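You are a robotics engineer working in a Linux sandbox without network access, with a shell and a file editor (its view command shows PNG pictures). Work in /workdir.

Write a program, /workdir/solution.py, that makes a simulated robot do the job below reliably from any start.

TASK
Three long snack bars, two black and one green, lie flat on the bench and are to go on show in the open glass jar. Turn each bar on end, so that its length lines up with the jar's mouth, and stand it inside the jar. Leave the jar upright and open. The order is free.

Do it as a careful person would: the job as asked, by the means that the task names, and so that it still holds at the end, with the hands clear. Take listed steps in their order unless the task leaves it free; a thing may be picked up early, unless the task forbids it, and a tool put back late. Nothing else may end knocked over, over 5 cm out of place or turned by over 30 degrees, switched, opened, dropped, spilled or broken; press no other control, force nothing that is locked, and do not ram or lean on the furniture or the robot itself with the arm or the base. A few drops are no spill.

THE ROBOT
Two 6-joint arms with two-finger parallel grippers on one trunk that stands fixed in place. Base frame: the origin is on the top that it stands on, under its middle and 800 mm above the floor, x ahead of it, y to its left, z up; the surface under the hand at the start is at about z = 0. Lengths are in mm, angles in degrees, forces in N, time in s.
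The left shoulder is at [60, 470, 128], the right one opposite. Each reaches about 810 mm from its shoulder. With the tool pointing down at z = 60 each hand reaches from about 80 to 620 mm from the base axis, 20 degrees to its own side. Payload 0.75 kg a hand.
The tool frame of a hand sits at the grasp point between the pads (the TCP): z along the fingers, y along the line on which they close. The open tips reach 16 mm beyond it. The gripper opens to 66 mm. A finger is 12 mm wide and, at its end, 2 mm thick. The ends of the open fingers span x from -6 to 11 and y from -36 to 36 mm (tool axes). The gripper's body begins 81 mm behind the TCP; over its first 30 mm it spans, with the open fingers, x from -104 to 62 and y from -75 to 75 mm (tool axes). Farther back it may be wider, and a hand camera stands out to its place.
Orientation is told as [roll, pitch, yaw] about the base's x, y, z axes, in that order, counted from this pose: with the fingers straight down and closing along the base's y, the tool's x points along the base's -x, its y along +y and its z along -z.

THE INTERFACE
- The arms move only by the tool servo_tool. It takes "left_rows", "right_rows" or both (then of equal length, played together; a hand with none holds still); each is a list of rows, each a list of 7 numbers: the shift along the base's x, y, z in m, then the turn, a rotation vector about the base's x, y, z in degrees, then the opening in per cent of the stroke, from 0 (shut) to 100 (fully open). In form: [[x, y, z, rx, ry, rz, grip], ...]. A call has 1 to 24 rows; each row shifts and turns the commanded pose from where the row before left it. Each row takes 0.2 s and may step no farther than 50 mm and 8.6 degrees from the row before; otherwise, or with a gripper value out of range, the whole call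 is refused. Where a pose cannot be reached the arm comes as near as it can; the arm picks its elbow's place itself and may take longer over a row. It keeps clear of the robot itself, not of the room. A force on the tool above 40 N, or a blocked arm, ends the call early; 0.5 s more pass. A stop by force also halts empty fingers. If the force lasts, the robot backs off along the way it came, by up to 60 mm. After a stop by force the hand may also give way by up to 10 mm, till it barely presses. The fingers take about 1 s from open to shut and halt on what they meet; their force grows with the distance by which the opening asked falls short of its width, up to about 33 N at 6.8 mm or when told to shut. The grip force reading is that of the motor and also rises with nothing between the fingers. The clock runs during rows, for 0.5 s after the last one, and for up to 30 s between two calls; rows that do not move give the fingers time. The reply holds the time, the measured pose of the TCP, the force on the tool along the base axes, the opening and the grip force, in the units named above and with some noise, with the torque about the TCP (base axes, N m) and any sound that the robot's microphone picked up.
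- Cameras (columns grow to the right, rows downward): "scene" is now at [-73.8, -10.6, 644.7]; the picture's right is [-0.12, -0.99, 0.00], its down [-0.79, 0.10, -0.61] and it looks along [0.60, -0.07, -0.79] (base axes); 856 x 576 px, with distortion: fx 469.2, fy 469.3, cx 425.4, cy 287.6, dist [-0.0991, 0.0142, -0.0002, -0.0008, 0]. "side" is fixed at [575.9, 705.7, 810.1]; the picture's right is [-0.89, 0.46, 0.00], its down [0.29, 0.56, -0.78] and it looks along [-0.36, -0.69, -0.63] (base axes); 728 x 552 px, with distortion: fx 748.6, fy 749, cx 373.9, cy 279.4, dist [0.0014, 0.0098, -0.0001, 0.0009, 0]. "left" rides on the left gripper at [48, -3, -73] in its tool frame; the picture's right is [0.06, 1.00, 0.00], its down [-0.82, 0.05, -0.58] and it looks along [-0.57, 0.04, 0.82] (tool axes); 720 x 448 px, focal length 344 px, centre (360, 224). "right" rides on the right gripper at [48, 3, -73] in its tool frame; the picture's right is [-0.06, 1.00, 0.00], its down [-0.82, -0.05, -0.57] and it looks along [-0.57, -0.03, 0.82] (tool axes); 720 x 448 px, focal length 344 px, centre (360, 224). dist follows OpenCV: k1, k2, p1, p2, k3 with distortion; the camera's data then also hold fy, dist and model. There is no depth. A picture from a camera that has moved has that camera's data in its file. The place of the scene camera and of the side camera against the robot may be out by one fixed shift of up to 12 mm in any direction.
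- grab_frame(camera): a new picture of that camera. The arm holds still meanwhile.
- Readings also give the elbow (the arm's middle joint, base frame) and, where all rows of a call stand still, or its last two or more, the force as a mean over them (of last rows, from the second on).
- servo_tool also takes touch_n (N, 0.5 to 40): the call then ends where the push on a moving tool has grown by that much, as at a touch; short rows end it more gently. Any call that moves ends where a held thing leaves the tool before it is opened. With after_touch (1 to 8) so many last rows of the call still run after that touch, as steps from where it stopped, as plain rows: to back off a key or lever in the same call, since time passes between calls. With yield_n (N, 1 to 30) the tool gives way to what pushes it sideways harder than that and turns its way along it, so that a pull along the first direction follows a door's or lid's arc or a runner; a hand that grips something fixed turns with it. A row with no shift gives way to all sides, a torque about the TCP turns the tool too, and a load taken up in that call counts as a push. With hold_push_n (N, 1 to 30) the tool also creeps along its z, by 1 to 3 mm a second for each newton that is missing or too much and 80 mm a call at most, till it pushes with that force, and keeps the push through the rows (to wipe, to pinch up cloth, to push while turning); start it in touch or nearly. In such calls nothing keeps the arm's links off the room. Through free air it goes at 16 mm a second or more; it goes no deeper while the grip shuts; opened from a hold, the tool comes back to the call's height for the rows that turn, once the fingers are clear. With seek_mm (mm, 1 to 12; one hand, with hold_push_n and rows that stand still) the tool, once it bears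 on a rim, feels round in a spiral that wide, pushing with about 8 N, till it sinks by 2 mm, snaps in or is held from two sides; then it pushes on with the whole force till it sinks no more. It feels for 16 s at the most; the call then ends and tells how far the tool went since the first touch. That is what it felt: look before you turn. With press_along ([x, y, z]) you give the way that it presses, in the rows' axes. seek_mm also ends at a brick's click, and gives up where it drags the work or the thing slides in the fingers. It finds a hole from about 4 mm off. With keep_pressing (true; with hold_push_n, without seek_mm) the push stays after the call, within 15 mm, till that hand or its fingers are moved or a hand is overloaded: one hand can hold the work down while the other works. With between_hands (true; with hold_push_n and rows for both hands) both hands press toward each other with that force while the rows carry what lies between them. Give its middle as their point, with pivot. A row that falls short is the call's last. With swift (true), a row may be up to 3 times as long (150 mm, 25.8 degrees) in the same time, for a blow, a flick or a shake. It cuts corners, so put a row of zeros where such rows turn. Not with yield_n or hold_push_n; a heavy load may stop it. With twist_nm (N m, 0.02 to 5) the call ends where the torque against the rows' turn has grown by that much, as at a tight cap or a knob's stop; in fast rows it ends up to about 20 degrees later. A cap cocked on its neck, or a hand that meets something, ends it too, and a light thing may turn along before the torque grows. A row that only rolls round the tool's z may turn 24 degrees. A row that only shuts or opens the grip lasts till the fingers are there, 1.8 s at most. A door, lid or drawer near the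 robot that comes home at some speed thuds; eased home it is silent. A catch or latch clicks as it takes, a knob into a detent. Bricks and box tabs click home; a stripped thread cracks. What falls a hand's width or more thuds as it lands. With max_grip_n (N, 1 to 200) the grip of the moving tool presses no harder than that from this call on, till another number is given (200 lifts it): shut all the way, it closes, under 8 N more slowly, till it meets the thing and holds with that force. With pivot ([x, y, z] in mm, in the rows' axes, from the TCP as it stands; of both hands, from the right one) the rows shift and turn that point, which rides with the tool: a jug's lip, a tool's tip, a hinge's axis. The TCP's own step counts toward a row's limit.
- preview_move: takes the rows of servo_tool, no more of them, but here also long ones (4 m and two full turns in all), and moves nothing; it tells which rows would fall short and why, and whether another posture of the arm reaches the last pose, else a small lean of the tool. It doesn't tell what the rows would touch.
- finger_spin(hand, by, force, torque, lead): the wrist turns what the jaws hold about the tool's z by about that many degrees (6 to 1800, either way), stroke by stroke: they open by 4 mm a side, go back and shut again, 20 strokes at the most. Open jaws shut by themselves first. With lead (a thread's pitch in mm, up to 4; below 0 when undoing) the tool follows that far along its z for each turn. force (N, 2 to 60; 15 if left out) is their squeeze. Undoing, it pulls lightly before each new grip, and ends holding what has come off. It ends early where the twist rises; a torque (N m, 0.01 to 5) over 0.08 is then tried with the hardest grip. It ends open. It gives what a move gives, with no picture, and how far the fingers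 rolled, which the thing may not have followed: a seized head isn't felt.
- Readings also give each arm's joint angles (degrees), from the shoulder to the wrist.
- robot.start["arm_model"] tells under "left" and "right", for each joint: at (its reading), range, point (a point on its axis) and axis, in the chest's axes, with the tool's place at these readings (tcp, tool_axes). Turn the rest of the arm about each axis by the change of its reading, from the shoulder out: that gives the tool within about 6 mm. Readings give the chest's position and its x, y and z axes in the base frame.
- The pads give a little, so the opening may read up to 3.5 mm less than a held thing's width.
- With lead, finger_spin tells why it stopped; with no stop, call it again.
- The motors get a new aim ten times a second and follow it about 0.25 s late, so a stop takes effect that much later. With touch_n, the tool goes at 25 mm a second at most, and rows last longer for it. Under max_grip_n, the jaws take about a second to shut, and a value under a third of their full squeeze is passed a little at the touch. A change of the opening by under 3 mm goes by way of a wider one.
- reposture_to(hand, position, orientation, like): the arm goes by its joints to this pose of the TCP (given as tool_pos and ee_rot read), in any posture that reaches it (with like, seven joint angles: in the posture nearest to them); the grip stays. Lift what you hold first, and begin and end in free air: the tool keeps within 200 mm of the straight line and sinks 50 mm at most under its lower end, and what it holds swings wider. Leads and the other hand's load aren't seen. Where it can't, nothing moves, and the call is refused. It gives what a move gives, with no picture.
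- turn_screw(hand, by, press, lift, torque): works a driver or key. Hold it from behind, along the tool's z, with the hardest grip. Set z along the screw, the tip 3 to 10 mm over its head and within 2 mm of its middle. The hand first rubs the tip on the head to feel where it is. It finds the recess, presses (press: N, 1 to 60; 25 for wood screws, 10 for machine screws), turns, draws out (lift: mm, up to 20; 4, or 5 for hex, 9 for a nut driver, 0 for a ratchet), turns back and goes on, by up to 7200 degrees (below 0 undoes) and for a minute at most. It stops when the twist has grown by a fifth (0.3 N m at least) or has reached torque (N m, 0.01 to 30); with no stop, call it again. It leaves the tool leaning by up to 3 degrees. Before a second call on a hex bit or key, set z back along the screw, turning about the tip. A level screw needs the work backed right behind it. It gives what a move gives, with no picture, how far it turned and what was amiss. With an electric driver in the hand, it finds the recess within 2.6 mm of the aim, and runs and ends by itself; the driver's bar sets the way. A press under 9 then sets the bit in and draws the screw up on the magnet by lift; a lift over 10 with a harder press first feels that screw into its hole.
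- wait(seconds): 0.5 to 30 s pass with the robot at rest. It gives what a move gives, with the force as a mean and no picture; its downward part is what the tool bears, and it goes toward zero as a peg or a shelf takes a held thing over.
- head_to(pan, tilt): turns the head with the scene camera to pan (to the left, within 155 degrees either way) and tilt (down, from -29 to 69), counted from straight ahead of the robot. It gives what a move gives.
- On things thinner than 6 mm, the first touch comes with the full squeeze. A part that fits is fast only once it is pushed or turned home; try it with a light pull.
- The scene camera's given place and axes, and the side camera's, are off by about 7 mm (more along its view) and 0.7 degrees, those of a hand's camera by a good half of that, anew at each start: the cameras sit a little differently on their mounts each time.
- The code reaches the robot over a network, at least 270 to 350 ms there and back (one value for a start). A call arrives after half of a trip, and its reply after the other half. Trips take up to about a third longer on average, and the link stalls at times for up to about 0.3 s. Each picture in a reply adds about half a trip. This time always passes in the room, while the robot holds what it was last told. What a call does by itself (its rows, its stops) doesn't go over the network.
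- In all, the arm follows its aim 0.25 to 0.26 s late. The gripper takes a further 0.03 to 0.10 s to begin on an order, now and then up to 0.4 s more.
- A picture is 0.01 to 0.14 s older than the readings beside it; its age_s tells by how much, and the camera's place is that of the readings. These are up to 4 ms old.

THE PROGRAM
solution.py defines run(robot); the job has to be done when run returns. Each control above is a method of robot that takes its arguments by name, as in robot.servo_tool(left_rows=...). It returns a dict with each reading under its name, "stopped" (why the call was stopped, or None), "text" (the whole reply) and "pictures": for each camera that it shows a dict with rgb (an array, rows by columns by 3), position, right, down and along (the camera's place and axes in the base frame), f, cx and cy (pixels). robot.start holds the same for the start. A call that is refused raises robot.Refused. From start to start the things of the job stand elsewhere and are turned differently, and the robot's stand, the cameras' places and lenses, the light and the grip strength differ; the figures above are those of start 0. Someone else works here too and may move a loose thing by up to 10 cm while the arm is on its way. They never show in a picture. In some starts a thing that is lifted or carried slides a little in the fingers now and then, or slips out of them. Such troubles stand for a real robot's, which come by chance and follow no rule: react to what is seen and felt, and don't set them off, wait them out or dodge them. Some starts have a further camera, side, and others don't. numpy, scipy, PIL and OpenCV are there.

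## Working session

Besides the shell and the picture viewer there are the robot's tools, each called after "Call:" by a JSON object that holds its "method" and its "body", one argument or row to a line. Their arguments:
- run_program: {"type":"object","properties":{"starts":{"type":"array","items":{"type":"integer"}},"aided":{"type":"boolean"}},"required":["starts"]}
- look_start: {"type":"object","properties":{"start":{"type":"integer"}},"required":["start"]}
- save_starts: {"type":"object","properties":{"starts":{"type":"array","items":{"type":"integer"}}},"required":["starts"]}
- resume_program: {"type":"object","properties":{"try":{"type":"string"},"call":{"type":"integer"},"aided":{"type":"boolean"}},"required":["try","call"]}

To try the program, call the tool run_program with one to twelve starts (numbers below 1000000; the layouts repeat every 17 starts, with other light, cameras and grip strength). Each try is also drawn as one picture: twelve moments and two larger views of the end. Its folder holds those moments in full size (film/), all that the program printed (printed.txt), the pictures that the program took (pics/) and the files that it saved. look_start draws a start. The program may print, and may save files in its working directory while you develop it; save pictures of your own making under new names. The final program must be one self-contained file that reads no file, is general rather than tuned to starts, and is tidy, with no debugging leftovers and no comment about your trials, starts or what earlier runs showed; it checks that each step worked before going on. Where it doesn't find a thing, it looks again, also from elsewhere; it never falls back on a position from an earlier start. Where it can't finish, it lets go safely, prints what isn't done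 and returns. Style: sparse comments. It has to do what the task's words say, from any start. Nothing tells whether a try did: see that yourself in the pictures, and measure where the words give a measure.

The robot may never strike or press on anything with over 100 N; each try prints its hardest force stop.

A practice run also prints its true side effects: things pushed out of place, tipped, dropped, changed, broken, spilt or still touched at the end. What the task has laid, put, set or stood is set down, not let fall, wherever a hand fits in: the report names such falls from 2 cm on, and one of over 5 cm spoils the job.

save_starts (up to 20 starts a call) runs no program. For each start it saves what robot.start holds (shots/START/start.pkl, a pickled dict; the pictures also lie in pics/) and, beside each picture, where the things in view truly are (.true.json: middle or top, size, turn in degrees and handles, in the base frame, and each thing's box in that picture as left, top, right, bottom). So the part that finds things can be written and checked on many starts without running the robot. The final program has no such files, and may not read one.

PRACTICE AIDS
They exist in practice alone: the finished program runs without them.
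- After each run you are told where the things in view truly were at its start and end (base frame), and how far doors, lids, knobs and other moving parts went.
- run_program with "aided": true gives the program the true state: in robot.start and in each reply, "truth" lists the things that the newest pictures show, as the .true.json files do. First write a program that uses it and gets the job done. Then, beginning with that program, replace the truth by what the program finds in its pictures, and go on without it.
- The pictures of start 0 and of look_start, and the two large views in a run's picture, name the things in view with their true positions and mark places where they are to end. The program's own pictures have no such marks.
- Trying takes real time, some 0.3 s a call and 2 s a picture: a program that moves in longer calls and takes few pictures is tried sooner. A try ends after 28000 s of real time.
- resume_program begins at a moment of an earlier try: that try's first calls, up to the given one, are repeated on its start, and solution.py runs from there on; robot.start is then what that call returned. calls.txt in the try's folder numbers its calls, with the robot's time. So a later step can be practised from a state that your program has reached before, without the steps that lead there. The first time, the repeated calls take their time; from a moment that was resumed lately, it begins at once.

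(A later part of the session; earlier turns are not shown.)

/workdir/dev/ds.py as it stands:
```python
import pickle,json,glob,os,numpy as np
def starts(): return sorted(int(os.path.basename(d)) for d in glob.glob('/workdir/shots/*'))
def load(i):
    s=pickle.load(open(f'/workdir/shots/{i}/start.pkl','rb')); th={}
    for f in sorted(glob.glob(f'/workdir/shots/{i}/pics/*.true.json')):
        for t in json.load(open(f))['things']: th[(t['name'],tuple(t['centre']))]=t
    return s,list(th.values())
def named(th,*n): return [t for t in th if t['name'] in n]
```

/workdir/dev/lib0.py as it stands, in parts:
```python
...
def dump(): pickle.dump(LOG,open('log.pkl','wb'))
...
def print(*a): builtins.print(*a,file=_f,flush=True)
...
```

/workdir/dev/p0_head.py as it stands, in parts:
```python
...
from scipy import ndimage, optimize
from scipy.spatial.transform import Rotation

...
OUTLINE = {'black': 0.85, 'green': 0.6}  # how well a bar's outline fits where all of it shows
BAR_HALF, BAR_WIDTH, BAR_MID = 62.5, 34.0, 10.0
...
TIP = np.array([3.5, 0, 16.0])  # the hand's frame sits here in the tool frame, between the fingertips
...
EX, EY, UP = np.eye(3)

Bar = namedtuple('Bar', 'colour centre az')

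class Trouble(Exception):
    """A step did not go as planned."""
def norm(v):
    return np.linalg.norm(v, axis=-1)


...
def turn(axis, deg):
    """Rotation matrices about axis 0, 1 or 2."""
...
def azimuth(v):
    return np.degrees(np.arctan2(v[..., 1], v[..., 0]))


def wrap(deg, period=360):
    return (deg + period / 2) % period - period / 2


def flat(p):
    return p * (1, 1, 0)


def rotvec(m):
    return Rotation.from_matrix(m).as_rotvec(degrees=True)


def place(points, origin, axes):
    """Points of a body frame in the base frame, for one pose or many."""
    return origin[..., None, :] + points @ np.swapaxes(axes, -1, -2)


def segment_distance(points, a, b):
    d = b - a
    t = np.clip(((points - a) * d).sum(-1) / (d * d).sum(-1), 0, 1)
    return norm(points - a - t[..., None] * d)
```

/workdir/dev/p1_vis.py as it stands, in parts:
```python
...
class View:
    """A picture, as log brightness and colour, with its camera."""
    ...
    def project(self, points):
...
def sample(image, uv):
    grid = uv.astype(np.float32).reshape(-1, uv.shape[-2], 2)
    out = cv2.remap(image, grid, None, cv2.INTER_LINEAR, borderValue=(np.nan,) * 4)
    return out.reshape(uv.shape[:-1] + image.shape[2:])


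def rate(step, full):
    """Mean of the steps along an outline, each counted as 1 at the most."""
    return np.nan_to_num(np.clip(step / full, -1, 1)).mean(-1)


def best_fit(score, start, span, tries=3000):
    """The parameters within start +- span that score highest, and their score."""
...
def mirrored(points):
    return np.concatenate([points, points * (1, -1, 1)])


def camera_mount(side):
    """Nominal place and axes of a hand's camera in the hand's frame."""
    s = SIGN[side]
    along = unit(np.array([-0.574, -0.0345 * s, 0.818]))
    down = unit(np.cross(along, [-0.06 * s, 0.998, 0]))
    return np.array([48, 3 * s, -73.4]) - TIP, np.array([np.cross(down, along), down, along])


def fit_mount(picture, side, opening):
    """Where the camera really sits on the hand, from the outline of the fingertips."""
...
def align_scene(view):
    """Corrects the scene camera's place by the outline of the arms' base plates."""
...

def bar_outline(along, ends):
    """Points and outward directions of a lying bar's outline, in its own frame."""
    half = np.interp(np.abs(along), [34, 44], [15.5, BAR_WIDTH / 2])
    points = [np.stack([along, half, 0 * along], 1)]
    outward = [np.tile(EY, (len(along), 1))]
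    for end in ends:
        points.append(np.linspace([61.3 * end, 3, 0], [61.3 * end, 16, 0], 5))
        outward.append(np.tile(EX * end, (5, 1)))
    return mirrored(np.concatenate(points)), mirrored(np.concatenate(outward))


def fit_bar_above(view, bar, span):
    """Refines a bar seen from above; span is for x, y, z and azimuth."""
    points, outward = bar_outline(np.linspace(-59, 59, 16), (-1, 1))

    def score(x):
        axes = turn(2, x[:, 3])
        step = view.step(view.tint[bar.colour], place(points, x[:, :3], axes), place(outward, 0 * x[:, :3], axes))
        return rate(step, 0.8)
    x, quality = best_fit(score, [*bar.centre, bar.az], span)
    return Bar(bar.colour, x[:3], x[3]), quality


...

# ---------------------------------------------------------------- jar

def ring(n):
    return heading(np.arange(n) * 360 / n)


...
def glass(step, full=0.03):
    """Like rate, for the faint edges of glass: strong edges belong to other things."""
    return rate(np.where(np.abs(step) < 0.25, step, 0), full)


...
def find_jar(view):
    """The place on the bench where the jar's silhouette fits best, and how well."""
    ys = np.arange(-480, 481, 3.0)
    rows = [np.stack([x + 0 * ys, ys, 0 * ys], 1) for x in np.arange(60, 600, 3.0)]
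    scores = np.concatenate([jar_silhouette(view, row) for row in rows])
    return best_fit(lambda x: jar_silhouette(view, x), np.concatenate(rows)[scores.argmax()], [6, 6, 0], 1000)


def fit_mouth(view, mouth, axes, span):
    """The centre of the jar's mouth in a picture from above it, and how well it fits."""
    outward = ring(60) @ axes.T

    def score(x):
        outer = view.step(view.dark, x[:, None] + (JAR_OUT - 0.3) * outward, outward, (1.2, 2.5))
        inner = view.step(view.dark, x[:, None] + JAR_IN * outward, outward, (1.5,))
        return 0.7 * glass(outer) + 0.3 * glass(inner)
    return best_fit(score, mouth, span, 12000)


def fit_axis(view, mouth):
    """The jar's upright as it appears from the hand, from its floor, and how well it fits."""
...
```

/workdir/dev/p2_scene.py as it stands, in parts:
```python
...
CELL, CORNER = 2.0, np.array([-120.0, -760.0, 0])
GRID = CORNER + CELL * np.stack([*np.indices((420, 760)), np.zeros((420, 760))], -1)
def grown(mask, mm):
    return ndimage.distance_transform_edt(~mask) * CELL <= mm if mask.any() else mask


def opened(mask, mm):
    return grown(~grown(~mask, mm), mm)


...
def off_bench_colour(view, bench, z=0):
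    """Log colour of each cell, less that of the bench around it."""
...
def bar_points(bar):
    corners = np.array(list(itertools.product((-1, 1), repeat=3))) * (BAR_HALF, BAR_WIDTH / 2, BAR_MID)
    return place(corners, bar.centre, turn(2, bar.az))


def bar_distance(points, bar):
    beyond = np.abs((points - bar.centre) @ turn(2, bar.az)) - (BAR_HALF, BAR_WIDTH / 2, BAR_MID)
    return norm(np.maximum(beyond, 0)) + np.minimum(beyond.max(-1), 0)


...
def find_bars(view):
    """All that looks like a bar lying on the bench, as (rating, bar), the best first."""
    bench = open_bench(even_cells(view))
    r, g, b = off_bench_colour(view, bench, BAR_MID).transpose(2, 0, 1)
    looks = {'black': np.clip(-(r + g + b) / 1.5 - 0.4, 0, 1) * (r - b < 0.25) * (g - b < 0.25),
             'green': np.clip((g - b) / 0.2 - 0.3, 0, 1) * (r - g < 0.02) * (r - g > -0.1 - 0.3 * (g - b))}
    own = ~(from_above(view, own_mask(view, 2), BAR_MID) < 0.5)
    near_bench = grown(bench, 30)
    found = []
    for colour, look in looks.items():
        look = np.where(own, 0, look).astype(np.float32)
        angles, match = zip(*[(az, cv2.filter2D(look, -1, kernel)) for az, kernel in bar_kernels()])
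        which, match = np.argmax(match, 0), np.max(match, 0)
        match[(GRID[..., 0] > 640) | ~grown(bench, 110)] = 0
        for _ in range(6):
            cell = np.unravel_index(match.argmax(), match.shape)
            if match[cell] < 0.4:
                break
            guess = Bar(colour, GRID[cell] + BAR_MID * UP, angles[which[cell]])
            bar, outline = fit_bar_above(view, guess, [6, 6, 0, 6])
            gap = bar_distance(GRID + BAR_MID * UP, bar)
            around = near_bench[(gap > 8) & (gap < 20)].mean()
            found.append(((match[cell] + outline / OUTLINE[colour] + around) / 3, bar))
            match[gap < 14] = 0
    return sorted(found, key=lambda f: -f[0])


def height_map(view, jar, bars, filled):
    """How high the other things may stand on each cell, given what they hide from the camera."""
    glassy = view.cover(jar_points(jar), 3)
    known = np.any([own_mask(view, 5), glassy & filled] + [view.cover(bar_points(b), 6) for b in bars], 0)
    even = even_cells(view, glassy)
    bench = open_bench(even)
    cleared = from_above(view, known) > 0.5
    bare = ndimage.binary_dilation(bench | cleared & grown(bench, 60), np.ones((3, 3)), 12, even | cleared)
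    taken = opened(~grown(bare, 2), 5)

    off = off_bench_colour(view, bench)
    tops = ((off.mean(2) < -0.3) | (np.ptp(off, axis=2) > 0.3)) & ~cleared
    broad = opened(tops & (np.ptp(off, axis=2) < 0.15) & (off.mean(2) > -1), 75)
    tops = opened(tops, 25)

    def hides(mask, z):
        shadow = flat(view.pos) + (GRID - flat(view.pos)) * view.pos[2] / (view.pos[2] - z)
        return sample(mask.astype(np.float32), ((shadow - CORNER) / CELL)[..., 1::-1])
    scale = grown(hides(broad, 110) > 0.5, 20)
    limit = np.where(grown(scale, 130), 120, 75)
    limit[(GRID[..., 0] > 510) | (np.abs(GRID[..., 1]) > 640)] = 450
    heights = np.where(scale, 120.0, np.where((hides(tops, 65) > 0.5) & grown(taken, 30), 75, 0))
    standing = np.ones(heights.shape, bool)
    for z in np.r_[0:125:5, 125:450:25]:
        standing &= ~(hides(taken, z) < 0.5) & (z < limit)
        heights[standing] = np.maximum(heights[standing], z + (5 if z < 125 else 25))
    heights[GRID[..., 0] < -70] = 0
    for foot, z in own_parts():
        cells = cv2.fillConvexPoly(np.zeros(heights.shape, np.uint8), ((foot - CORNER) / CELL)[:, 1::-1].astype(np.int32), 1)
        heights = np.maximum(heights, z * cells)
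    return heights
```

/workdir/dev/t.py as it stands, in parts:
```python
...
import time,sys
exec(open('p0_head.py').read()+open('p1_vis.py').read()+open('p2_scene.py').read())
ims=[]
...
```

View /workdir/pics/z.png

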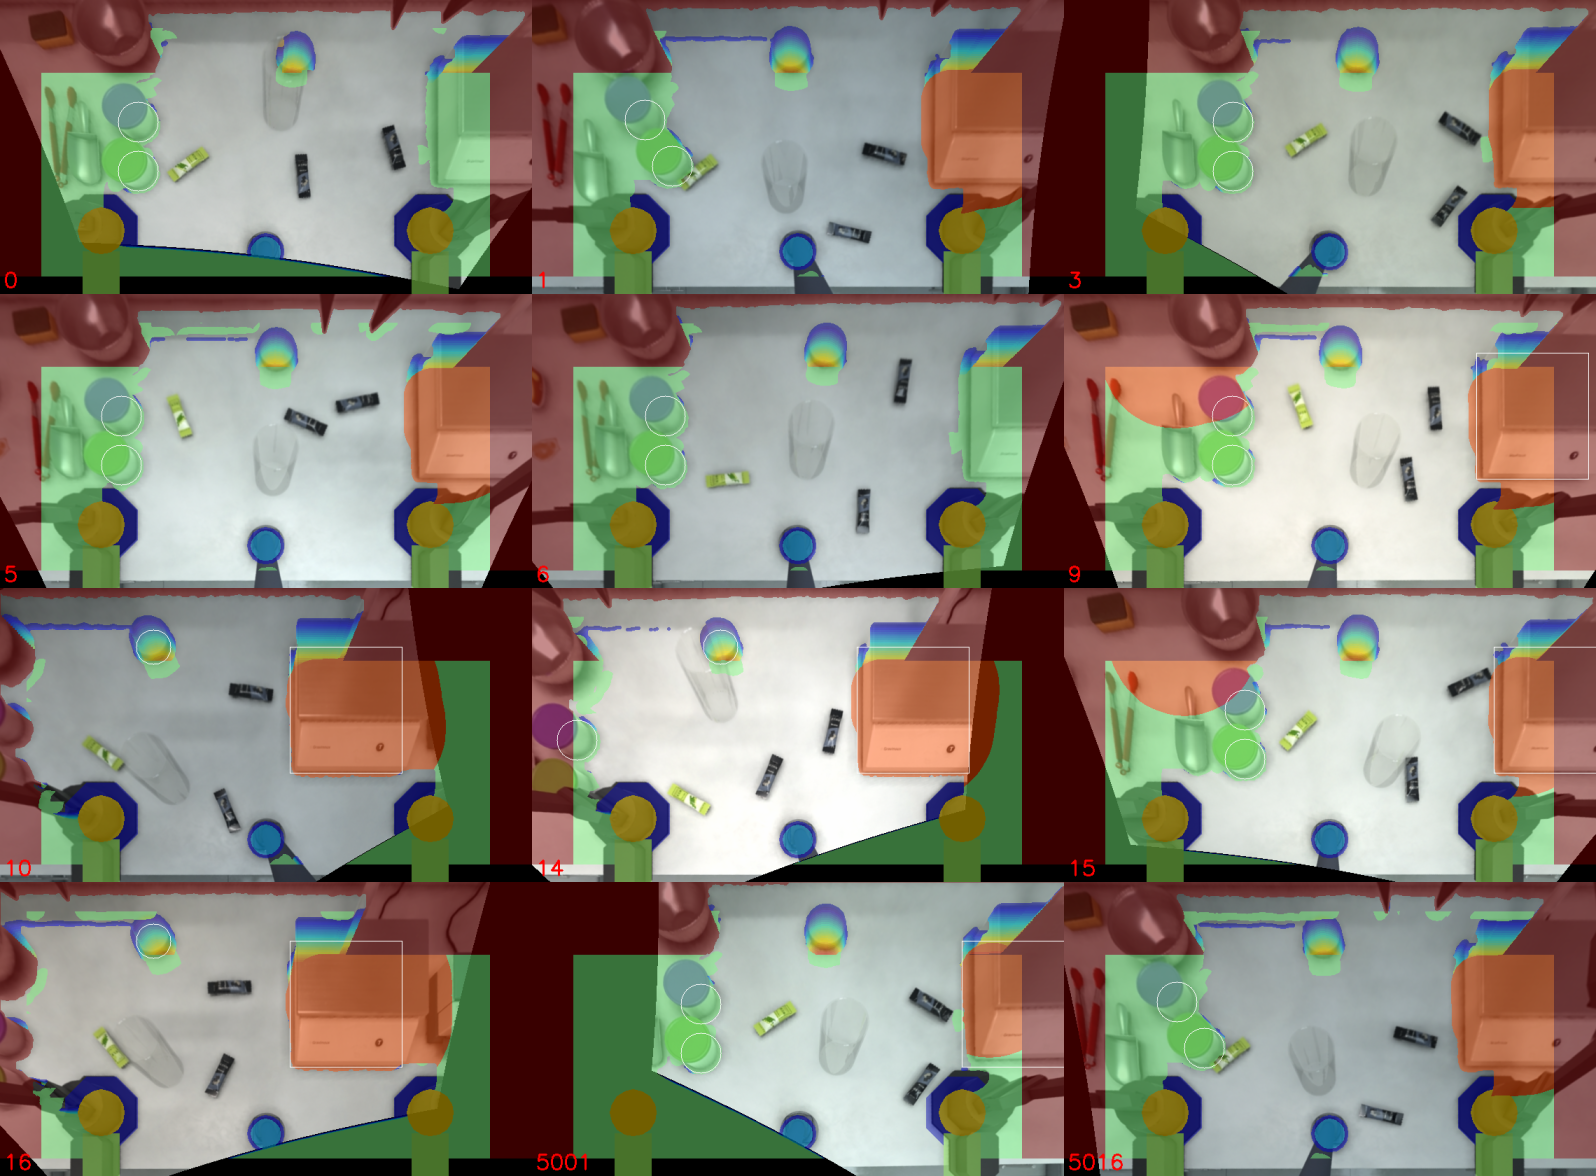

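```bash
cd /workdir/dev; python - <<'E'
s=open('p2_scene.py').read()
a=s.index("    off = off_bench_colour(view, bench)\n"); b=s.index("    standing = np.ones")
s=s[:a]+'''    def hides(mask, z):
        shadow = flat(view.pos) + (GRID - flat(view.pos)) * view.pos[2] / (view.pos[2] - z)
        return sample(mask.astype(np.float32), ((shadow - CORNER) / CELL)[..., 1::-1])

    # A white side wall hardly shows against the bench, but the tub lid or scale pan above it does.
    off = off_bench_colour(view, bench)
    shade, colour = off.mean(2), np.ptp(off, axis=2)
    lids = hides(opened((colour > 0.3) & ~cleared, 25), 65) > 0.5
    pans = hides(opened((colour < 0.15) & (shade < -0.2) & (shade > -1) & ~bare, 50), 105) > 0.5
    heights = np.maximum(75 * (lids & grown(taken, 25)), 120 * grown(pans & grown(taken, 40), 16))
    limit = np.where(grown(lids, 60), 75, 120)
    limit[(GRID[..., 0] > 510) | (np.abs(GRID[..., 1]) > 640)] = 450
'''+s[b:]
open('p2_scene.py','w').write(s)
E
cat > t2.py <<'E'
from ds import *
import time,sys
exec(open('p0_head.py').read()+open('p1_vis.py').read()+open('p2_scene.py').read())
out={}
for i in starts():
    s,th=load(i)
    v=View(s['pictures']['scene']); qa=align_scene(v)
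    j,q=find_jar(v); f=find_bars(v)
    bars=[b for _,b in f[:3]]
    H=height_map(v,j,bars,False); out[i]=(j,bars,H.astype('f2'),qa)
    miss=[]
    for t in th:
        c=np.array(t['centre']); d=GRID-c
        if t['name']=='shop scale': m=(np.abs(d[...,1])<150)&(d[...,0]>-80)&(d[...,0]<130); miss.append(int((H[m]<100).sum()*4))
        if t['name'].endswith('tub lid'): m=norm(d[...,:2])<52; miss.append(int((H[m]<65).sum()*4))
    if qa>.6 and max(miss+[0])>100 or f[2][0]<.8 or len(f)>3 and f[3][0]>.62: print(i,round(qa,2),miss,[round(float(a),2) for a,b in f[:5]])
pickle.dump({k:(v[0],[tuple(b) for b in v[1]],*v[2:]) for k,v in out.items()},open('maps.pkl','wb'))
E
timeout 575 python t2.py
```

```text
(no output)
```

```bash
cd /workdir/dev; ls maps.pkl; (nohup python -u t2.py > t2.log 2>&1 &)
```

```text
ls: cannot access 'maps.pkl': No such file or directory
```

```bash
cd /workdir/dev; cat > t.py <<'E'
import pickle,numpy as np
exec(open('p0_head.py').read()+open('p1_vis.py').read())
L=pickle.load(open('/workdir/runs/009_start4/log.pkl','rb'))
R0=np.diag([-1.,1,-1])
last=None
for tag,p,R,r in L:
    if 'right_tool_pos' in r: last=r; continue
    if not tag.endswith('right'): continue
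    Rm=Rotation.from_euler('xyz',last['right_ee_rot'],degrees=True).as_matrix()@R0; tip=np.array(last['right_tool_pos'])+Rm@TIP
    js=[t for t in r['truth'] if t['name'].startswith('glass')]
    if not js or tag[4] not in 'ghiklm': continue
    J=flat(np.array(js[0]['centre'])); az=azimuth(J-[60,-470,0])-30; A=turn(2,az)
    print(tag,((tip-J)@A).round(1),[(((np.array(t['centre'])-J)@A).round(1).tolist(),round(wrap(t['yaw']+90-az)),t['tilt']) for t in r['truth'] if t['name']=='sesame bar' and norm((np.array(t['centre'])-J)[:2])<110])
print([t for t in r['truth'] if t['name']=='sesame bar'][:1])
E
python t.py; cat t2.log
```

```text
my_0g_right [-69.1  -4.  307.4] [([-79.3, -7.6, 255.0], -3, 84)]
my_0h_right [ 1.350e+01 -2.000e-01  2.987e+02] [([4.7, -3.9, 246.0], -1, 85)]
my_0i240_right [ 27.2   2.8 242.9] [([18.7, -1.5, 188.0], -1, 85)]
my_0i195_right [ 24.3  -1.9 202.8] [([12.3, -4.7, 151.0], -2, 81)]
my_0i165_right [ 24.4  -0.2 164.6] [([8.3, -3.6, 113.0], -1, 77)]
my_0i148_right [ 24.6   0.4 149.7] [([8.8, -2.7, 99.0], -1, 77)]
my_0k_right [ 24.    0.9 148. ] [([28.5, -10.6, 67.0], -31, 84)]
my_0l_right [ 17.7  -1.4 214.9] [([28.5, -10.6, 67.0], -31, 84)]
my_0m_right [-65.7   3.1 305.3] [([28.5, -10.6, 67.0], -31, 84)]
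my_1g_right [-69.1  -5.6 307.7] [([28.5, -10.6, 67.0], -31, 84), ([-76.7, -9.1, 258.0], -2, 87)]
my_1h_right [ -7.9   0.7 299.9] [([28.5, -10.6, 67.0], -31, 84), ([-13.6, -3.7, 250.0], 0, 88)]
my_1i240_right [ 16.2   1.2 248. ] [([28.5, -10.6, 67.0], -31, 84), ([11.5, -2.0, 197.0], -1, 89)]
my_1i195_right [ 15.7   0.4 195.3] [([28.5, -10.6, 67.0], -31, 84), ([6.9, -4.0, 146.0], -1, 84)]
my_1i165_right [ 1.450e+01 -1.000e-01  1.677e+02] [([28.5, -10.6, 67.0], -31, 84), ([2.5, -3.7, 119.0], -1, 81)]
my_1i148_right [ 15.5  -0.2 150.3] [([28.5, -10.6, 67.0], -31, 84), ([3.3, -4.2, 101.0], 0, 80)]
my_1k_right [ 1.510e+01 -1.000e-01  1.482e+02] [([28.1, -9.2, 67.0], -14, 81), ([4.9, -15.5, 67.0], -13, 81)]
my_1l_right [6.000e+00 2.000e-01 2.122e+02] [([28.1, -9.2, 67.0], -14, 81), ([4.9, -15.5, 67.0], -13, 81)]
my_1m_right [-63.7   3.  305.5] [([28.1, -9.2, 67.0], -14, 81), ([4.9, -15.5, 67.0], -13, 81)]
[{'name': 'sesame bar', 'centre': [349.0, -17.0, 67.0], 'size': [34.0, 125.0, 20.0], 'yaw': -74.0, 'tilt': 81, 'foot_top_z': [4.0, 130.0]}]
0 0.75 [0, 0, 7660] [0.99, 0.98, 0.95, 0.44, 0.39]
1 0.83 [0, 436] [0.95, 0.88, 0.84, 0.57, 0.5]
2 0.68 [0, 0, 7444] [0.99, 0.98, 0.93, 0.43, 0.39]
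3 0.73 [0, 0, 4520] [0.95, 0.94, 0.92, 0.49, 0.43]
4 0.85 [0, 0, 6428] [1.0, 0.97, 0.94, 0.44, 0.43]
```

```bash
cd /workdir/dev; cat t2.log | cut -c1-70 | awk 'NR%4==1'; cat > p3_plan.py <<'E'
# ---------------------------------------------------------------- arms and free space

DOWN = np.diag([-1.0, 1.0, -1.0])
FLANGE = np.array([[0, 0, 1.0], [0, 1, 0], [-1, 0, 0]])
WRIST_TO_TIP = TIP + 200 * UP
LOW = np.array([-125, -70, 27, -167, 16, -167.0])
HIGH = np.array([125, 65, 170, 167, 119, 167.0])
HOME = np.array([0, -18, 86, 0, 112, 0.0])

Poses = namedtuple('Poses', 'pos axes')


def shoulder(side):
    return np.array([60, -470 * SIGN[side], 128.0])


def forward(side, q):
    """The hand's place and axes, the elbow and the wrist for these joint angles."""
    s = SIGN[side]
    upper = turn(2, s * q[..., 0]) @ turn(1, q[..., 1])
    fore = upper @ turn(1, q[..., 2] - 90)
    elbow = shoulder(side) + upper @ (60, 0, 300)
    wrist = elbow + 300 * fore[..., 0]
    axes = fore @ turn(0, s * q[..., 3]) @ turn(1, q[..., 4]) @ turn(0, s * q[..., 5]) @ FLANGE
    return wrist + axes @ WRIST_TO_TIP, axes, elbow, wrist


def inverse(side, pos, axes):
    """Joint angles with the wrist bent down; out of reach they lie outside LOW and HIGH."""
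    s, upper, kink = SIGN[side], np.hypot(60, 300), np.arctan2(60, 300)
    wrist = pos - axes @ WRIST_TO_TIP - shoulder(side)
    bend = np.arccos(np.clip((norm(wrist) ** 2 - upper ** 2 - 300 ** 2) / (600 * upper), -1, 1))
    lift = (np.arctan2(norm(flat(wrist)), wrist[..., 2]) - kink
            - np.arctan2(300 * np.sin(bend), upper + 300 * np.cos(bend)))
    fore = turn(2, azimuth(wrist)) @ turn(1, np.degrees(lift + bend + kink) - 90)
    m = np.swapaxes(fore, -1, -2) @ axes @ FLANGE.T
    return np.degrees(np.stack([
        s * np.radians(azimuth(wrist)), lift, bend + kink, s * np.arctan2(m[..., 1, 0], -m[..., 2, 0]),
        np.arccos(np.clip(m[..., 0, 0], -1, 1)), s * np.arctan2(m[..., 0, 1], m[..., 0, 2])], -1))


def slack(q):
    return np.minimum(q - LOW, HIGH - q).min(-1)


def hand_axes(tilt, roll=0, lean=0):
    """Fingers down, then tilted to point ahead along x, closing along y."""
    return turn(0, lean) @ turn(1, -tilt) @ DOWN @ turn(2, roll)


def placed(poses, origin, axes):
    return Poses(place(poses.pos, origin, axes), axes[..., None, :, :] @ poses.axes)


def hand_spheres(opening, load):
    """Rows of x, y, z and radius in the hand's frame; load is the pose there of a held bar."""
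    rows = []
    for depth in (3, 12, 24, 40, 58, 78):
        r = min(1.5 + 0.24 * depth, 17)
        rows += [(a * (5 + 0.33 * depth - r), b * (opening / 2 + r), -depth, r) for a in (-1, 1) for b in (-1, 1)]
    rows += [(x, y, -112, 22) for x in (-14, 10) for y in (-56, -19, 19, 56)]
    rows += [(42, -8, -102, 18), (42, 8, -102, 18), (-82, 0, -122, 27), (-50, 0, -130, 27), (-55, 0, -160, 27)]
    rows += [(0, 0, z, 40) for z in (-150, -185, -216)]
    if load is not None:
        rows += [(*(load.pos + load.axes @ (x, y, 0)), 10) for x in np.linspace(-53, 53, 6) for y in (-8, 8)]
    return np.array(rows)


def arm_spheres(side, q, hand):
    pos, axes, elbow, wrist = forward(side, q)
    t = np.linspace(0, 1, 8)[:, None]
    links = [a[..., None, :] + t * (b - a)[..., None, :] for a, b in ((wrist, elbow), (elbow, shoulder(side)))]
    centres = np.concatenate([place(hand[:, :3], pos, axes), links[0][..., 1:, :], links[1][..., :5, :]], -2)
    return centres, np.r_[hand[:, 3], [38] * 12], elbow, wrist


class Room:
    """What the arms have to keep clear of."""
    LEVELS = np.array([10, 25, 50, 75, 100, 125, 450])

    def __init__(self, heights, jar=None, bars=()):
        self.jar, self.bars = jar, list(bars)
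        below = np.r_[0, self.LEVELS[:-1]]
        layers = [cv2.distanceTransform((heights <= z).astype(np.uint8), cv2.DIST_L2, 5) for z in below]
        self.gaps = CELL * np.minimum(np.stack(layers, -1), 500)

    def distance(self, points, without=()):
        cell = np.clip(((points - CORNER) / CELL)[..., :2].round().astype(int), 0, np.array(GRID.shape[:2]) - 1)
        x, z = points[..., 0], points[..., 2]
        found = [np.hypot(self.gaps[cell[..., 0], cell[..., 1]], np.maximum(z[..., None] - self.LEVELS, 0)).min(-1),
                 np.hypot(np.maximum(525 - x, 0), np.maximum(270 - z, 0)),  # shelf and scale display
                 segment_distance(points, np.zeros(3), np.array([-110, 0, 620])) - 30]  # the head's post
        if self.jar is not None and not any(self.jar is thing for thing in without):
            found.append(np.hypot(np.maximum(norm(flat(points - self.jar)) - JAR_OUT, 0), np.maximum(z - JAR_TOP, 0)))
        found += [bar_distance(points, bar) for bar in self.bars if not any(bar is thing for thing in without)]
        return np.min(found, 0)

    def clearance(self, side, q, opening=STROKE, load=None, without=(), bench=False):
        """The least gap round an arm, with the other one at home."""
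        hand = hand_spheres(opening, load)
        centres, radii, elbow, wrist = arm_spheres(side, q, hand)
        other = forward('left' if side == 'right' else 'right', HOME)
        gaps = np.minimum(self.distance(centres, without), segment_distance(centres, other[0], other[3]) - 115)
        gaps = np.minimum(gaps, segment_distance(centres, other[2], other[3]) - 60)
        if bench:
            gaps = np.minimum(gaps, centres[..., 2])
        outer = np.flatnonzero(hand[:, 2] > -140)
        elbow, wrist = elbow[..., None, :], wrist[..., None, :]
        own = np.minimum(segment_distance(centres[..., outer, :], shoulder(side), elbow) - 45,
                         segment_distance(centres[..., outer, :], elbow, (wrist * 3 + elbow) / 4) - 15)
        return np.minimum((gaps - radii).min(-1), (own - radii[outer]).min(-1))

    def margin(self, side, poses, need, **options):
        """For runs of poses: how much room is to spare, in mm of gap or degrees of joint travel."""
        q = inverse(side, *poses)
        margin = np.array(slack(q).min(-1))
        margin[np.abs(np.diff(q, axis=-2)).max((-1, -2)) > 90] = -1
        ok = margin > 0
        if ok.any():
            margin[ok] = np.minimum(margin[ok], (self.clearance(side, q[ok], **options) - need).min(-1))
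        return margin

    def route(self, side, start, goal, **options):
        """Joint waypoints of a short free way."""
        def gaps(q):
            return self.clearance(side, q, bench=True, **options)
        ends = gaps(np.array([start, goal]))
        weights = np.array([1, 1, 1, 0.4, 0.6, 0.25])

        def free(q):
            off = [norm((q - end) * weights) for end in (start, goal)]
            need = np.minimum(wish, np.minimum(ends[0] - 1 + 0.5 * off[0], ends[1] - 1 + 0.5 * off[1]))
            return gaps(q) >= need
        rng = np.random.default_rng(0)
        for wish, spread in ((50, 12), (35, 22), (20, 35)):
            nodes = start + rng.random((300, 1)) * (goal - start) + rng.normal(0, spread, (300, 6))
            nodes = np.clip(nodes, LOW, HIGH)
            nodes = np.concatenate([[start, goal], nodes[free(nodes)][:80]])
            cost = norm((nodes[:, None] - nodes) * weights) + 6
            for _ in range(250):
                before = csgraph.dijkstra(cost, indices=1, return_predecessors=True)[1]
                if before[0] < 0:
                    break
                way = [0]
                while way[-1] != 1:
                    way.append(before[way[-1]])
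                blocked = [(a, b) for a, b in zip(way, way[1:])
                           if not free(np.linspace(nodes[a], nodes[b], int(cost[a, b] / 1.5))).all()]
                if not blocked:
                    return nodes[way]
                for a, b in blocked:
                    cost[a, b] = cost[b, a] = 0
        raise Trouble(f'no free way for the {side} arm')


# ---------------------------------------------------------------- grasps, in the frame of the bar or jar

class Grasp:
    """The hand's poses on its way to a lying bar: high, looking, above and gripping."""

    def __init__(self, along, tilt, lean=0, opening=STROKE, end_on=False):
        axes = hand_axes(tilt, 0, lean)
        height = 8 if end_on else 3 + 5 * np.sin(np.radians(abs(tilt))) + opening / 2 * np.sin(np.radians(abs(lean)))
        grip = np.array([along, 0, height - BAR_MID])
        above = grip + 22 * UP if end_on else grip - 40 * turn(0, lean) @ -UP
        if end_on:
            look = np.array([-BAR_HALF - 28, 0, 45])
        else:
            look = -axes @ (camera_mount('left')[0] * (1, 0, 1) + 185 * turn(1, -27) @ UP)
        self.poses = Poses(np.array([look + 80 * UP, look, above, grip]), np.array([axes] * 4))
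        self.load = Poses(-grip @ axes, axes.T)
        self.lift = Poses(grip + np.outer([0, 50, 110], UP), np.array([axes] * 3))
        self.opening, self.end_on = opening, end_on
        self.cost = abs(along) / 12 + abs(tilt + 5) / 8 + abs(lean) / 2 + (STROKE - opening) / 4

    def margin(self, room, side, centre, axes, bar):
        pos = self.poses.pos
        steps = np.array([pos[0], (pos[0] + pos[1]) / 2, pos[1], (pos[1] + pos[2]) / 2, pos[2], pos[3]])
        down = placed(Poses(steps, np.array([self.poses.axes[0]] * 6)), centre, axes)
        return np.minimum(
            room.margin(side, down, np.array([16, 16, 14, 6, 4, 3]), opening=self.opening, without=[bar]),
            room.margin(side, placed(self.lift, centre, axes), np.array([-99, 2, 8]), opening=BAR_WIDTH,
                        load=self.load, without=[bar]))


PINCH = Grasp(14 - BAR_HALF, 54, end_on=True)
LIFTS = [Grasp(*options) for options in itertools.product(
    (0, -22, 22, -42, 42), (-5, -25, 15, 32, -40), (0, -15, 15), (STROKE, 52))]

# Per bar: the fingertips' offset along the stack, their height over the mouth and the hand's tilt.
SLOTS = [[(6, 135, 36), (18, 50, 33), (23, 5, 28), (23, -24, 25)],
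         [(-10, 135, 36), (-8, 70, 35), (8, 10, 27), (13, -22, 24)],
         [(-22, 135, 36), (-22, 60, 35), (-10, 15, 28), (0, -16, 22)]]
STEEP = (0, 6, 12, 18)


def way_in(count, extra):
    """The hand's poses from looking at the jar to letting go; extra tilt helps at long reach."""
    rows = np.array(SLOTS[count], float)
    rows[:, 2] += extra * np.array([1, 0.4, 0, 0])
    rows[:, 0] -= 110 * np.radians(rows[:, 2] - np.array(SLOTS[count])[:, 2])
    look = (-235 * np.tan(np.radians(14 + extra)), 150, 34 + extra)
    rows = np.vstack([look, rows])
    return Poses(rows[:, :1] * EX + rows[:, 1:2] * UP, hand_axes(rows[:, 2], 180))


def way_in_margin(room, side, az, count, extra):
    poses = placed(way_in(count, extra), room.jar + JAR_TOP * UP, turn(2, az))
    return room.margin(side, poses, 20, opening=BAR_WIDTH, without=[room.jar])


def staging_spots():
    x, y, az = np.meshgrid(np.arange(130, 471, 40.0), np.arange(-400, 401, 40.0), np.arange(0, 360, 15.0))
    return np.stack([x, y, BAR_MID + 0 * x], -1).reshape(-1, 3), turn(2, az.ravel())


def flipped(bar):
    return [bar.axes, bar.axes @ turn(2, 180)]


E
cat t2.log | wc -l
```

```text
0 0.75 [0, 0, 7660] [0.99, 0.98, 0.95, 0.44, 0.39]
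4 0.85 [0, 0, 6428] [1.0, 0.97, 0.94, 0.44, 0.43]
5000 0.8 [0, 0, 8224] [0.98, 0.97, 0.91, 0.4, 0.38]
5007 0.72 [0, 0, 0, 284] [0.99, 0.98, 0.95, 0.43, 0.38]
14
```

```bash
cd /workdir/dev; python - <<'E'
s=open('p0_head.py').read()
s=s.replace("'colour centre az'","'colour centre axes'").replace("from scipy.spatial","from scipy.sparse import csgraph\nfrom scipy.spatial")
open('p0_head.py','w').write(s)
s=open('p1_vis.py').read()
a=s.index("def fit_bar_above"); b=s.index("# ---------------------------------------------------------------- jar")
s=s[:a]+'''def fit_bar(view, bar, span, end_on=False, tries=3000):
    """Refines a bar seen from above, or at a low angle from behind its end.

    span is for the shifts along and the turns about the bar's own x, y and z.
    """
    if end_on:
        points, outward = bar_outline(1 / np.linspace(1 / 100, 1 / 200, 18) - 98.5 - BAR_HALF, (-1,))
    else:
        points, outward = bar_outline(np.linspace(-59, 59, 16), (-1, 1))
    pivot = -BAR_HALF * EX * end_on
    over_shadow = end_on & (outward[:, 0] != 0)

    def pose(x):
        axes = bar.axes @ turn(2, x[..., 5]) @ turn(1, x[..., 4]) @ turn(0, x[..., 3])
        return bar.centre + (pivot + x[..., :3]) @ bar.axes.T - axes @ pivot, axes

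    def score(x):
        centre, axes = pose(x)
        step = view.step(view.tint[bar.colour], place(points, centre, axes), place(outward, 0 * centre, axes))
        return rate(np.where(over_shadow, np.abs(step), step), 0.8)
    x, quality = best_fit(score, np.zeros(6), span, tries)
    return Bar(bar.colour, *pose(x)), quality / OUTLINE[bar.colour]


'''+s[b:]
open('p1_vis.py','w').write(s)
s=open('p2_scene.py').read()
s=s.replace("turn(2, bar.az)","bar.axes").replace("angles[which[cell]])","turn(2, angles[which[cell]]))").replace("fit_bar_above(view, guess, [6, 6, 0, 6])","fit_bar(view, guess, [6, 6, 0, 0, 0, 6], tries=1000)").replace("outline / OUTLINE[colour]","outline")
open('p2_scene.py','w').write(s)
E
cat > t.py <<'E'
import pickle,numpy as np,time
exec(open('p0_head.py').read()+open('p1_vis.py').read()+open('p2_scene.py').read())
d='/workdir/runs/009_start4/'
L=pickle.load(open(d+'log.pkl','rb')); R0=np.diag([-1.,1,-1]); mount=None; ims=[]
np.set_printoptions(suppress=True,precision=1)
for tag,p,R,r in L:
    if 'right_tool_pos' in r: last=r; continue
    if not tag.endswith('right'): continue
    Rm=Rotation.from_euler('xyz',last['right_ee_rot'],degrees=True).as_matrix()@R0; tip=np.array(last['right_tool_pos'])+Rm@TIP
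    pic=dict(r['pictures']['right'],rgb=cv2.imread(d+tag+'.png')[:,:,::-1])
    if tag[4] in '_abcd':
        m,q=fit_mount(pic,'right',last['right_gripper_width']); print(tag,'mount',m-camera_mount('right')[0],round(q,2))
        if mount is None: mount=m
    v=View(pic,tip+Rm@mount,camera_mount('right')[1]@Rm.T); im=pic['rgb'][:,:,::-1].copy(); t0=time.time()
    if tag[4] in 'bc':
        t=min([t for t in r['truth'] if t['name']=='sesame bar'],key=lambda t:norm(tip-t['centre'])); A=turn(2,t['yaw']+90)
        if A[:,0]@Rm[:,2]<0: A=A@turn(2,180)
        b0=Bar('black',np.array(t['centre'],float),A); b,q=fit_bar(v,b0,[25,25,18,7,7,10],True,12000)
        print('   ',((b.centre-62.5*b.axes[:,0])-(b0.centre-62.5*A[:,0]))@A,rotvec(A.T@b.axes),round(q,2),round(time.time()-t0,1))
        pts=place(bar_outline(np.linspace(-61,40,30),(-1,))[0],b.centre,b.axes)
    elif tag[4] in 'ghim':
        J=flat(np.array([t for t in r['truth'] if t['name'].startswith('glass')][0]['centre']))+164*UP
        m,q=fit_mouth(v,J,np.eye(3),[22,22,18]); A,q2=fit_axis(v,m); m2,q3=fit_mouth(v,m,A,[4,4,5])
        print(tag,m-J,round(q,2),rotvec(A),round(q2,2),m2-J,round(q3,2),round(time.time()-t0,1))
        pts=np.r_[place(50*ring(40),m2,A),place(46.5*ring(30)-160*UP,m2,A)]
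    else: continue
    im=cv2.resize(im,None,fx=2,fy=2)
    for u in v.project(pts): cv2.circle(im,tuple((u*2+.5).round().astype(int)),1,(0,0,255),-1)
    if tag[4] in 'bcghm' or tag.endswith('240_right'): ims.append(im[0:560,440:1000])
cv2.imwrite('/workdir/pics/z.png',cv2.resize(np.vstack([np.hstack(ims[k:k+4]) for k in range(0,12,4)]),None,fx=.7,fy=.7,interpolation=cv2.INTER_AREA))
E
python t.py
```

```text
my_0_0_right mount [ 0.9  2.4 -0.5] 0.91
my_0a_right mount [ 0.8  2.5 -0.6] 0.74
my_0b_right mount [ 1.   2.5 -0.8] 0.86
    [19.1  7.2 -0.4] [ 2.5  1.9 -0. ] 0.99 0.3
my_0c_right mount [ 0.9  2.4 -0.7] 0.89
    [20.8  6.8 -1.5] [ 1.3 -2.7  0.6] 0.91 0.3
my_0d_right mount [ 0.7  2.4 -0.4] 0.94
my_0g_right [4.3 5.2 2.8] 0.62 [ 1.8 -1.4 -0. ] 0.79 [0.8 2.7 7.8] 0.64 1.1
my_0h_right [1.  6.  4.8] 0.81 [ 0.2 -0.3 -0. ] 0.47 [1.  6.  4.8] 0.81 1.1
my_0i240_right [0.3 6.3 3.2] 0.52 [ 0.8 -0.4 -0. ] 0.63 [0.3 6.1 3.4] 0.52 1.1
my_0i195_right [0.  4.9 1.5] 0.58 [ 1.1 -0.8 -0. ] 0.69 [-0.1  4.7  1.7] 0.57 1.1
my_0i165_right [-0.6  4.3  1.5] 0.65 [ 0.6 -1.  -0. ] 0.44 [-0.8  4.3  1.8] 0.65 1.1
my_0i148_right [-1.   3.9  1. ] 0.53 [ 0.6 -0.8 -0. ] 0.4 [-1.4  3.4  1.2] 0.54 1.1
my_0m_right [2.  2.5 6. ] 0.65 [ 1.9 -2.4 -0. ] 0.73 [2.2 2.5 4.2] 0.66 1.0
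my_1_0_right mount [ 0.8  2.5 -0.5] 0.75
my_1a_right mount [ 0.9  2.5 -0.5] 0.64
my_1b_right mount [ 0.8  2.5 -0.5] 0.77
    [-4.3  6.1  1.5] [-0.   1.5  0.4] 0.95 0.3
my_1c_right mount [ 0.8  2.5 -0.8] 0.76
    [18.4  5.7 -0.7] [ 0.1 -2.9  0.3] 0.85 0.3
my_1d_right mount [ 0.8  2.4 -0.6] 0.95
my_1g_right [1.4 2.3 9.4] 0.62 [ 2.2 -1.9 -0. ] 0.54 [1.7 2.3 8.3] 0.64 1.1
my_1h_right [0.6 5.3 2. ] 0.88 [3.3 0.5 0. ] 0.21 [1.  5.  1.9] 0.88 1.1
my_1i240_right [0.4 4.7 2.2] 0.61 [0.8 0.2 0. ] 0.48 [0.6 4.6 1.6] 0.62 1.1
my_1i195_right [-0.5  3.9  1.2] 0.64 [ 1.1 -0.6 -0. ] 0.49 [-0.5  3.7  1.8] 0.64 1.1
my_1i165_right [-0.2  3.2  1.8] 0.59 [ 0.5 -0.7 -0. ] 0.4 [-0.5  2.8  1.7] 0.61 1.1
my_1i148_right [-0.9  3.5  1.2] 0.53 [ 0.4 -0.6 -0. ] 0.37 [-1.2  3.1  1.6] 0.55 1.1
my_1m_right [2.7 2.8 5.9] 0.67 [ 1.6 -2.4 -0. ] 0.45 [2.8 2.8 5. ] 0.69 1.0
```

View /workdir/pics/z.png

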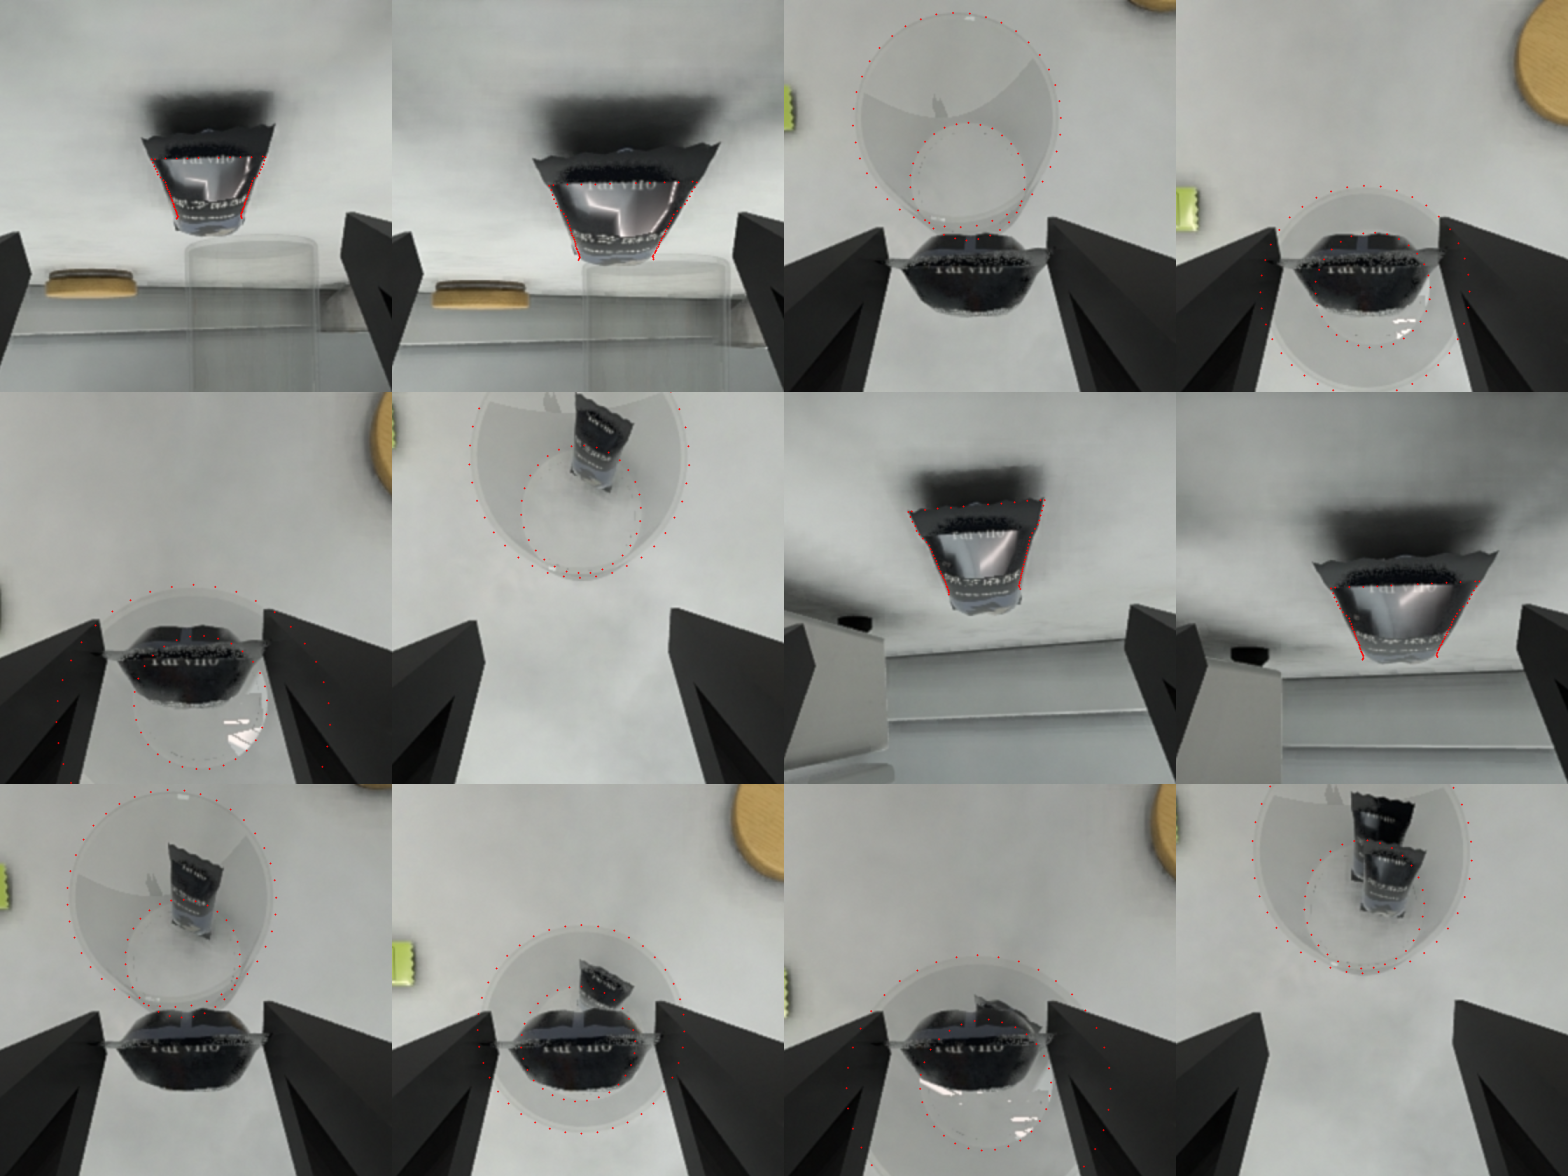

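```bash
cd /workdir/dev; python - <<'E'
s=open('p1_vis.py').read()
a=s.index("def bar_outline"); b=s.index("# ---------------------------------------------------------------- jar")
s=s[:a]+'''def bar_sides(along):
    """Points on a lying bar's long edges and their outward directions, in its own frame."""
    half = np.interp(np.abs(along), [34, 44], [15.5, BAR_WIDTH / 2])
    return mirrored(np.stack([along, half, 0 * along], 1)), mirrored(np.tile(EY, (len(along), 1)))


def bar_ends(ends, inner):
    points = np.concatenate([np.linspace([61.3 * end, inner, 0], [61.3 * end, 16, 0], 5) for end in ends])
    return mirrored(points), mirrored(np.sign(points) * EX)


def fit_bar(view, bar, span, end_on=False, tries=3000):
    """Refines a bar seen from above, or at a low angle from behind its end.

    span is for the shifts along and the turns about the bar's own x, y and z.
    """
    if end_on:
        # The last part lies beyond the end, where the long edges must have stopped.
        parts = [(0.45, bar_sides(np.linspace(-40, 25, 10))), (0.45, bar_sides(np.linspace(-61.5, -44, 10))),
                 (0.1, bar_ends([-1], 10)), (-0.3, bar_sides(np.linspace(-64, -72, 6)))]
    else:
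        parts = [(0.7, bar_sides(np.linspace(-59, 59, 16))), (0.3, bar_ends([-1, 1], 3))]
    pivot = -BAR_HALF * EX * end_on

    def pose(x):
        axes = bar.axes @ turn(2, x[..., 5]) @ turn(1, x[..., 4]) @ turn(0, x[..., 3])
        return bar.centre + (pivot + x[..., :3]) @ bar.axes.T - axes @ pivot, axes

    def score(x):
        centre, axes = pose(x)
        return sum(weight * rate(view.step(view.tint[bar.colour], place(points, centre, axes),
                                           place(outward, 0 * centre, axes)), 0.8)
                   for weight, (points, outward) in parts)
    x, quality = best_fit(score, np.zeros(6), span, tries)
    return Bar(bar.colour, *pose(x)), quality / OUTLINE[bar.colour]


'''+s[b:]
a=s.index("def fit_mouth"); 
s=s[:a]+'''def fit_jar(view, mouth, axes, span):
    """The middle of the jar's mouth and its axes in a picture from above it, and how well the rim fits."""
    circle = ring(60)

    def rim(x, reach, full):
        outward = circle @ axes.T
        outer = view.step(view.dark, x[:, None] + (JAR_OUT - 0.3) * outward, outward, reach)
        inner = view.step(view.dark, x[:, None] + JAR_IN * outward, outward, reach[:1])
        return 0.7 * glass(outer, full) + 0.3 * glass(inner, full)

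    def floor(x):
        leaning = turn(0, x[:, 0]) @ turn(1, x[:, 1]) @ axes
        points = place(JAR_IN * circle - (JAR_TOP - JAR_FLOOR) * UP, mouth, leaning)
        return glass(-view.step(view.dark, points, circle @ axes.T), 0.05)
    mouth, quality = best_fit(lambda x: rim(x, (1.2, 2.5), 0.03), mouth, span, 12000)
    for _ in range(2):
        lean, seen = best_fit(floor, [0, 0], [7, 7], 2000)
        if seen > 0.25:
            axes = turn(0, lean[0]) @ turn(1, lean[1]) @ axes
        mouth = best_fit(lambda x: rim(x, (1.0,), 0.05), mouth, [4, 4, 7], 2000)[0]
    return mouth, axes, quality


'''
open('p1_vis.py','w').write(s)
s=open('t.py').read()
s=s.replace("bar_outline(np.linspace(-61,40,30),(-1,))","bar_sides(np.linspace(-62.5,40,20))").replace("m,q=fit_mouth(v,J,np.eye(3),[22,22,18]); A,q2=fit_axis(v,m); m2,q3=fit_mouth(v,m,A,[4,4,5])","m2,A,q=fit_jar(v,J,np.eye(3),[22,22,18])").replace("m-J,round(q,2),rotvec(A),round(q2,2),m2-J,round(q3,2)","m2-J,round(q,2),rotvec(A)").replace("print(tag,'mount',m-camera_mount('right')[0],round(q,2))","")
open('t.py','w').write(s)
E
python t.py; wc -l t2.log; ls maps.pkl
```

```text
    [-3.7  7.4  1. ] [-2.1  1.1  0.4] 1.0 0.4
    [-2.   6.4 -0.8] [-1.  -1.9  0.9] 0.99 0.4
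my_0g_right [1.5 3.1 6.2] 0.62 [ 2.2 -2.1 -0. ] 1.3
my_0h_right [1.1 5.7 2.9] 0.81 [ 0.9 -0.4 -0. ] 1.3
my_0i240_right [-0.   5.6  3.5] 0.52 [ 1.  -0.5 -0. ] 1.2
my_0i195_right [-0.3  4.2  1.4] 0.57 [ 1.3 -0.9 -0. ] 1.2
my_0i165_right [-0.6  4.1  1.5] 0.64 [ 0.4 -0.8 -0. ] 1.2
my_0i148_right [-1.1  3.2  0.8] 0.52 [ 0.9 -0.7 -0. ] 1.2
my_0m_right [2.5 2.7 3.6] 0.66 [ 1.6 -1.9 -0. ] 1.2
    [-3.5  6.4  1.3] [-1.4  1.1  0.4] 0.96 0.4
    [-2.7  5.1  0.1] [ 0.1 -2.   1. ] 0.89 0.4
my_1g_right [2.3 2.9 6.1] 0.61 [ 2.2 -1.6 -0. ] 1.2
my_1h_right [1.  5.3 3.3] 0.88 [0. 0. 0.] 1.2
my_1i240_right [0.7 4.6 2.2] 0.62 [0.8 0.4 0. ] 1.2
my_1i195_right [-0.2  3.5  1.3] 0.64 [ 0.9 -0.4 -0. ] 1.3
my_1i165_right [-0.6  3.4  1.5] 0.59 [ 0.5 -0.9 -0. ] 1.2
my_1i148_right [-1.1  3.2  1.5] 0.52 [ 0.5 -0.6 -0. ] 1.2
my_1m_right [3.1 3.1 4. ] 0.68 [ 1.5 -1.8 -0. ] 1.1
19 t2.logls: cannot access 'maps.pkl': No such file or directory
```

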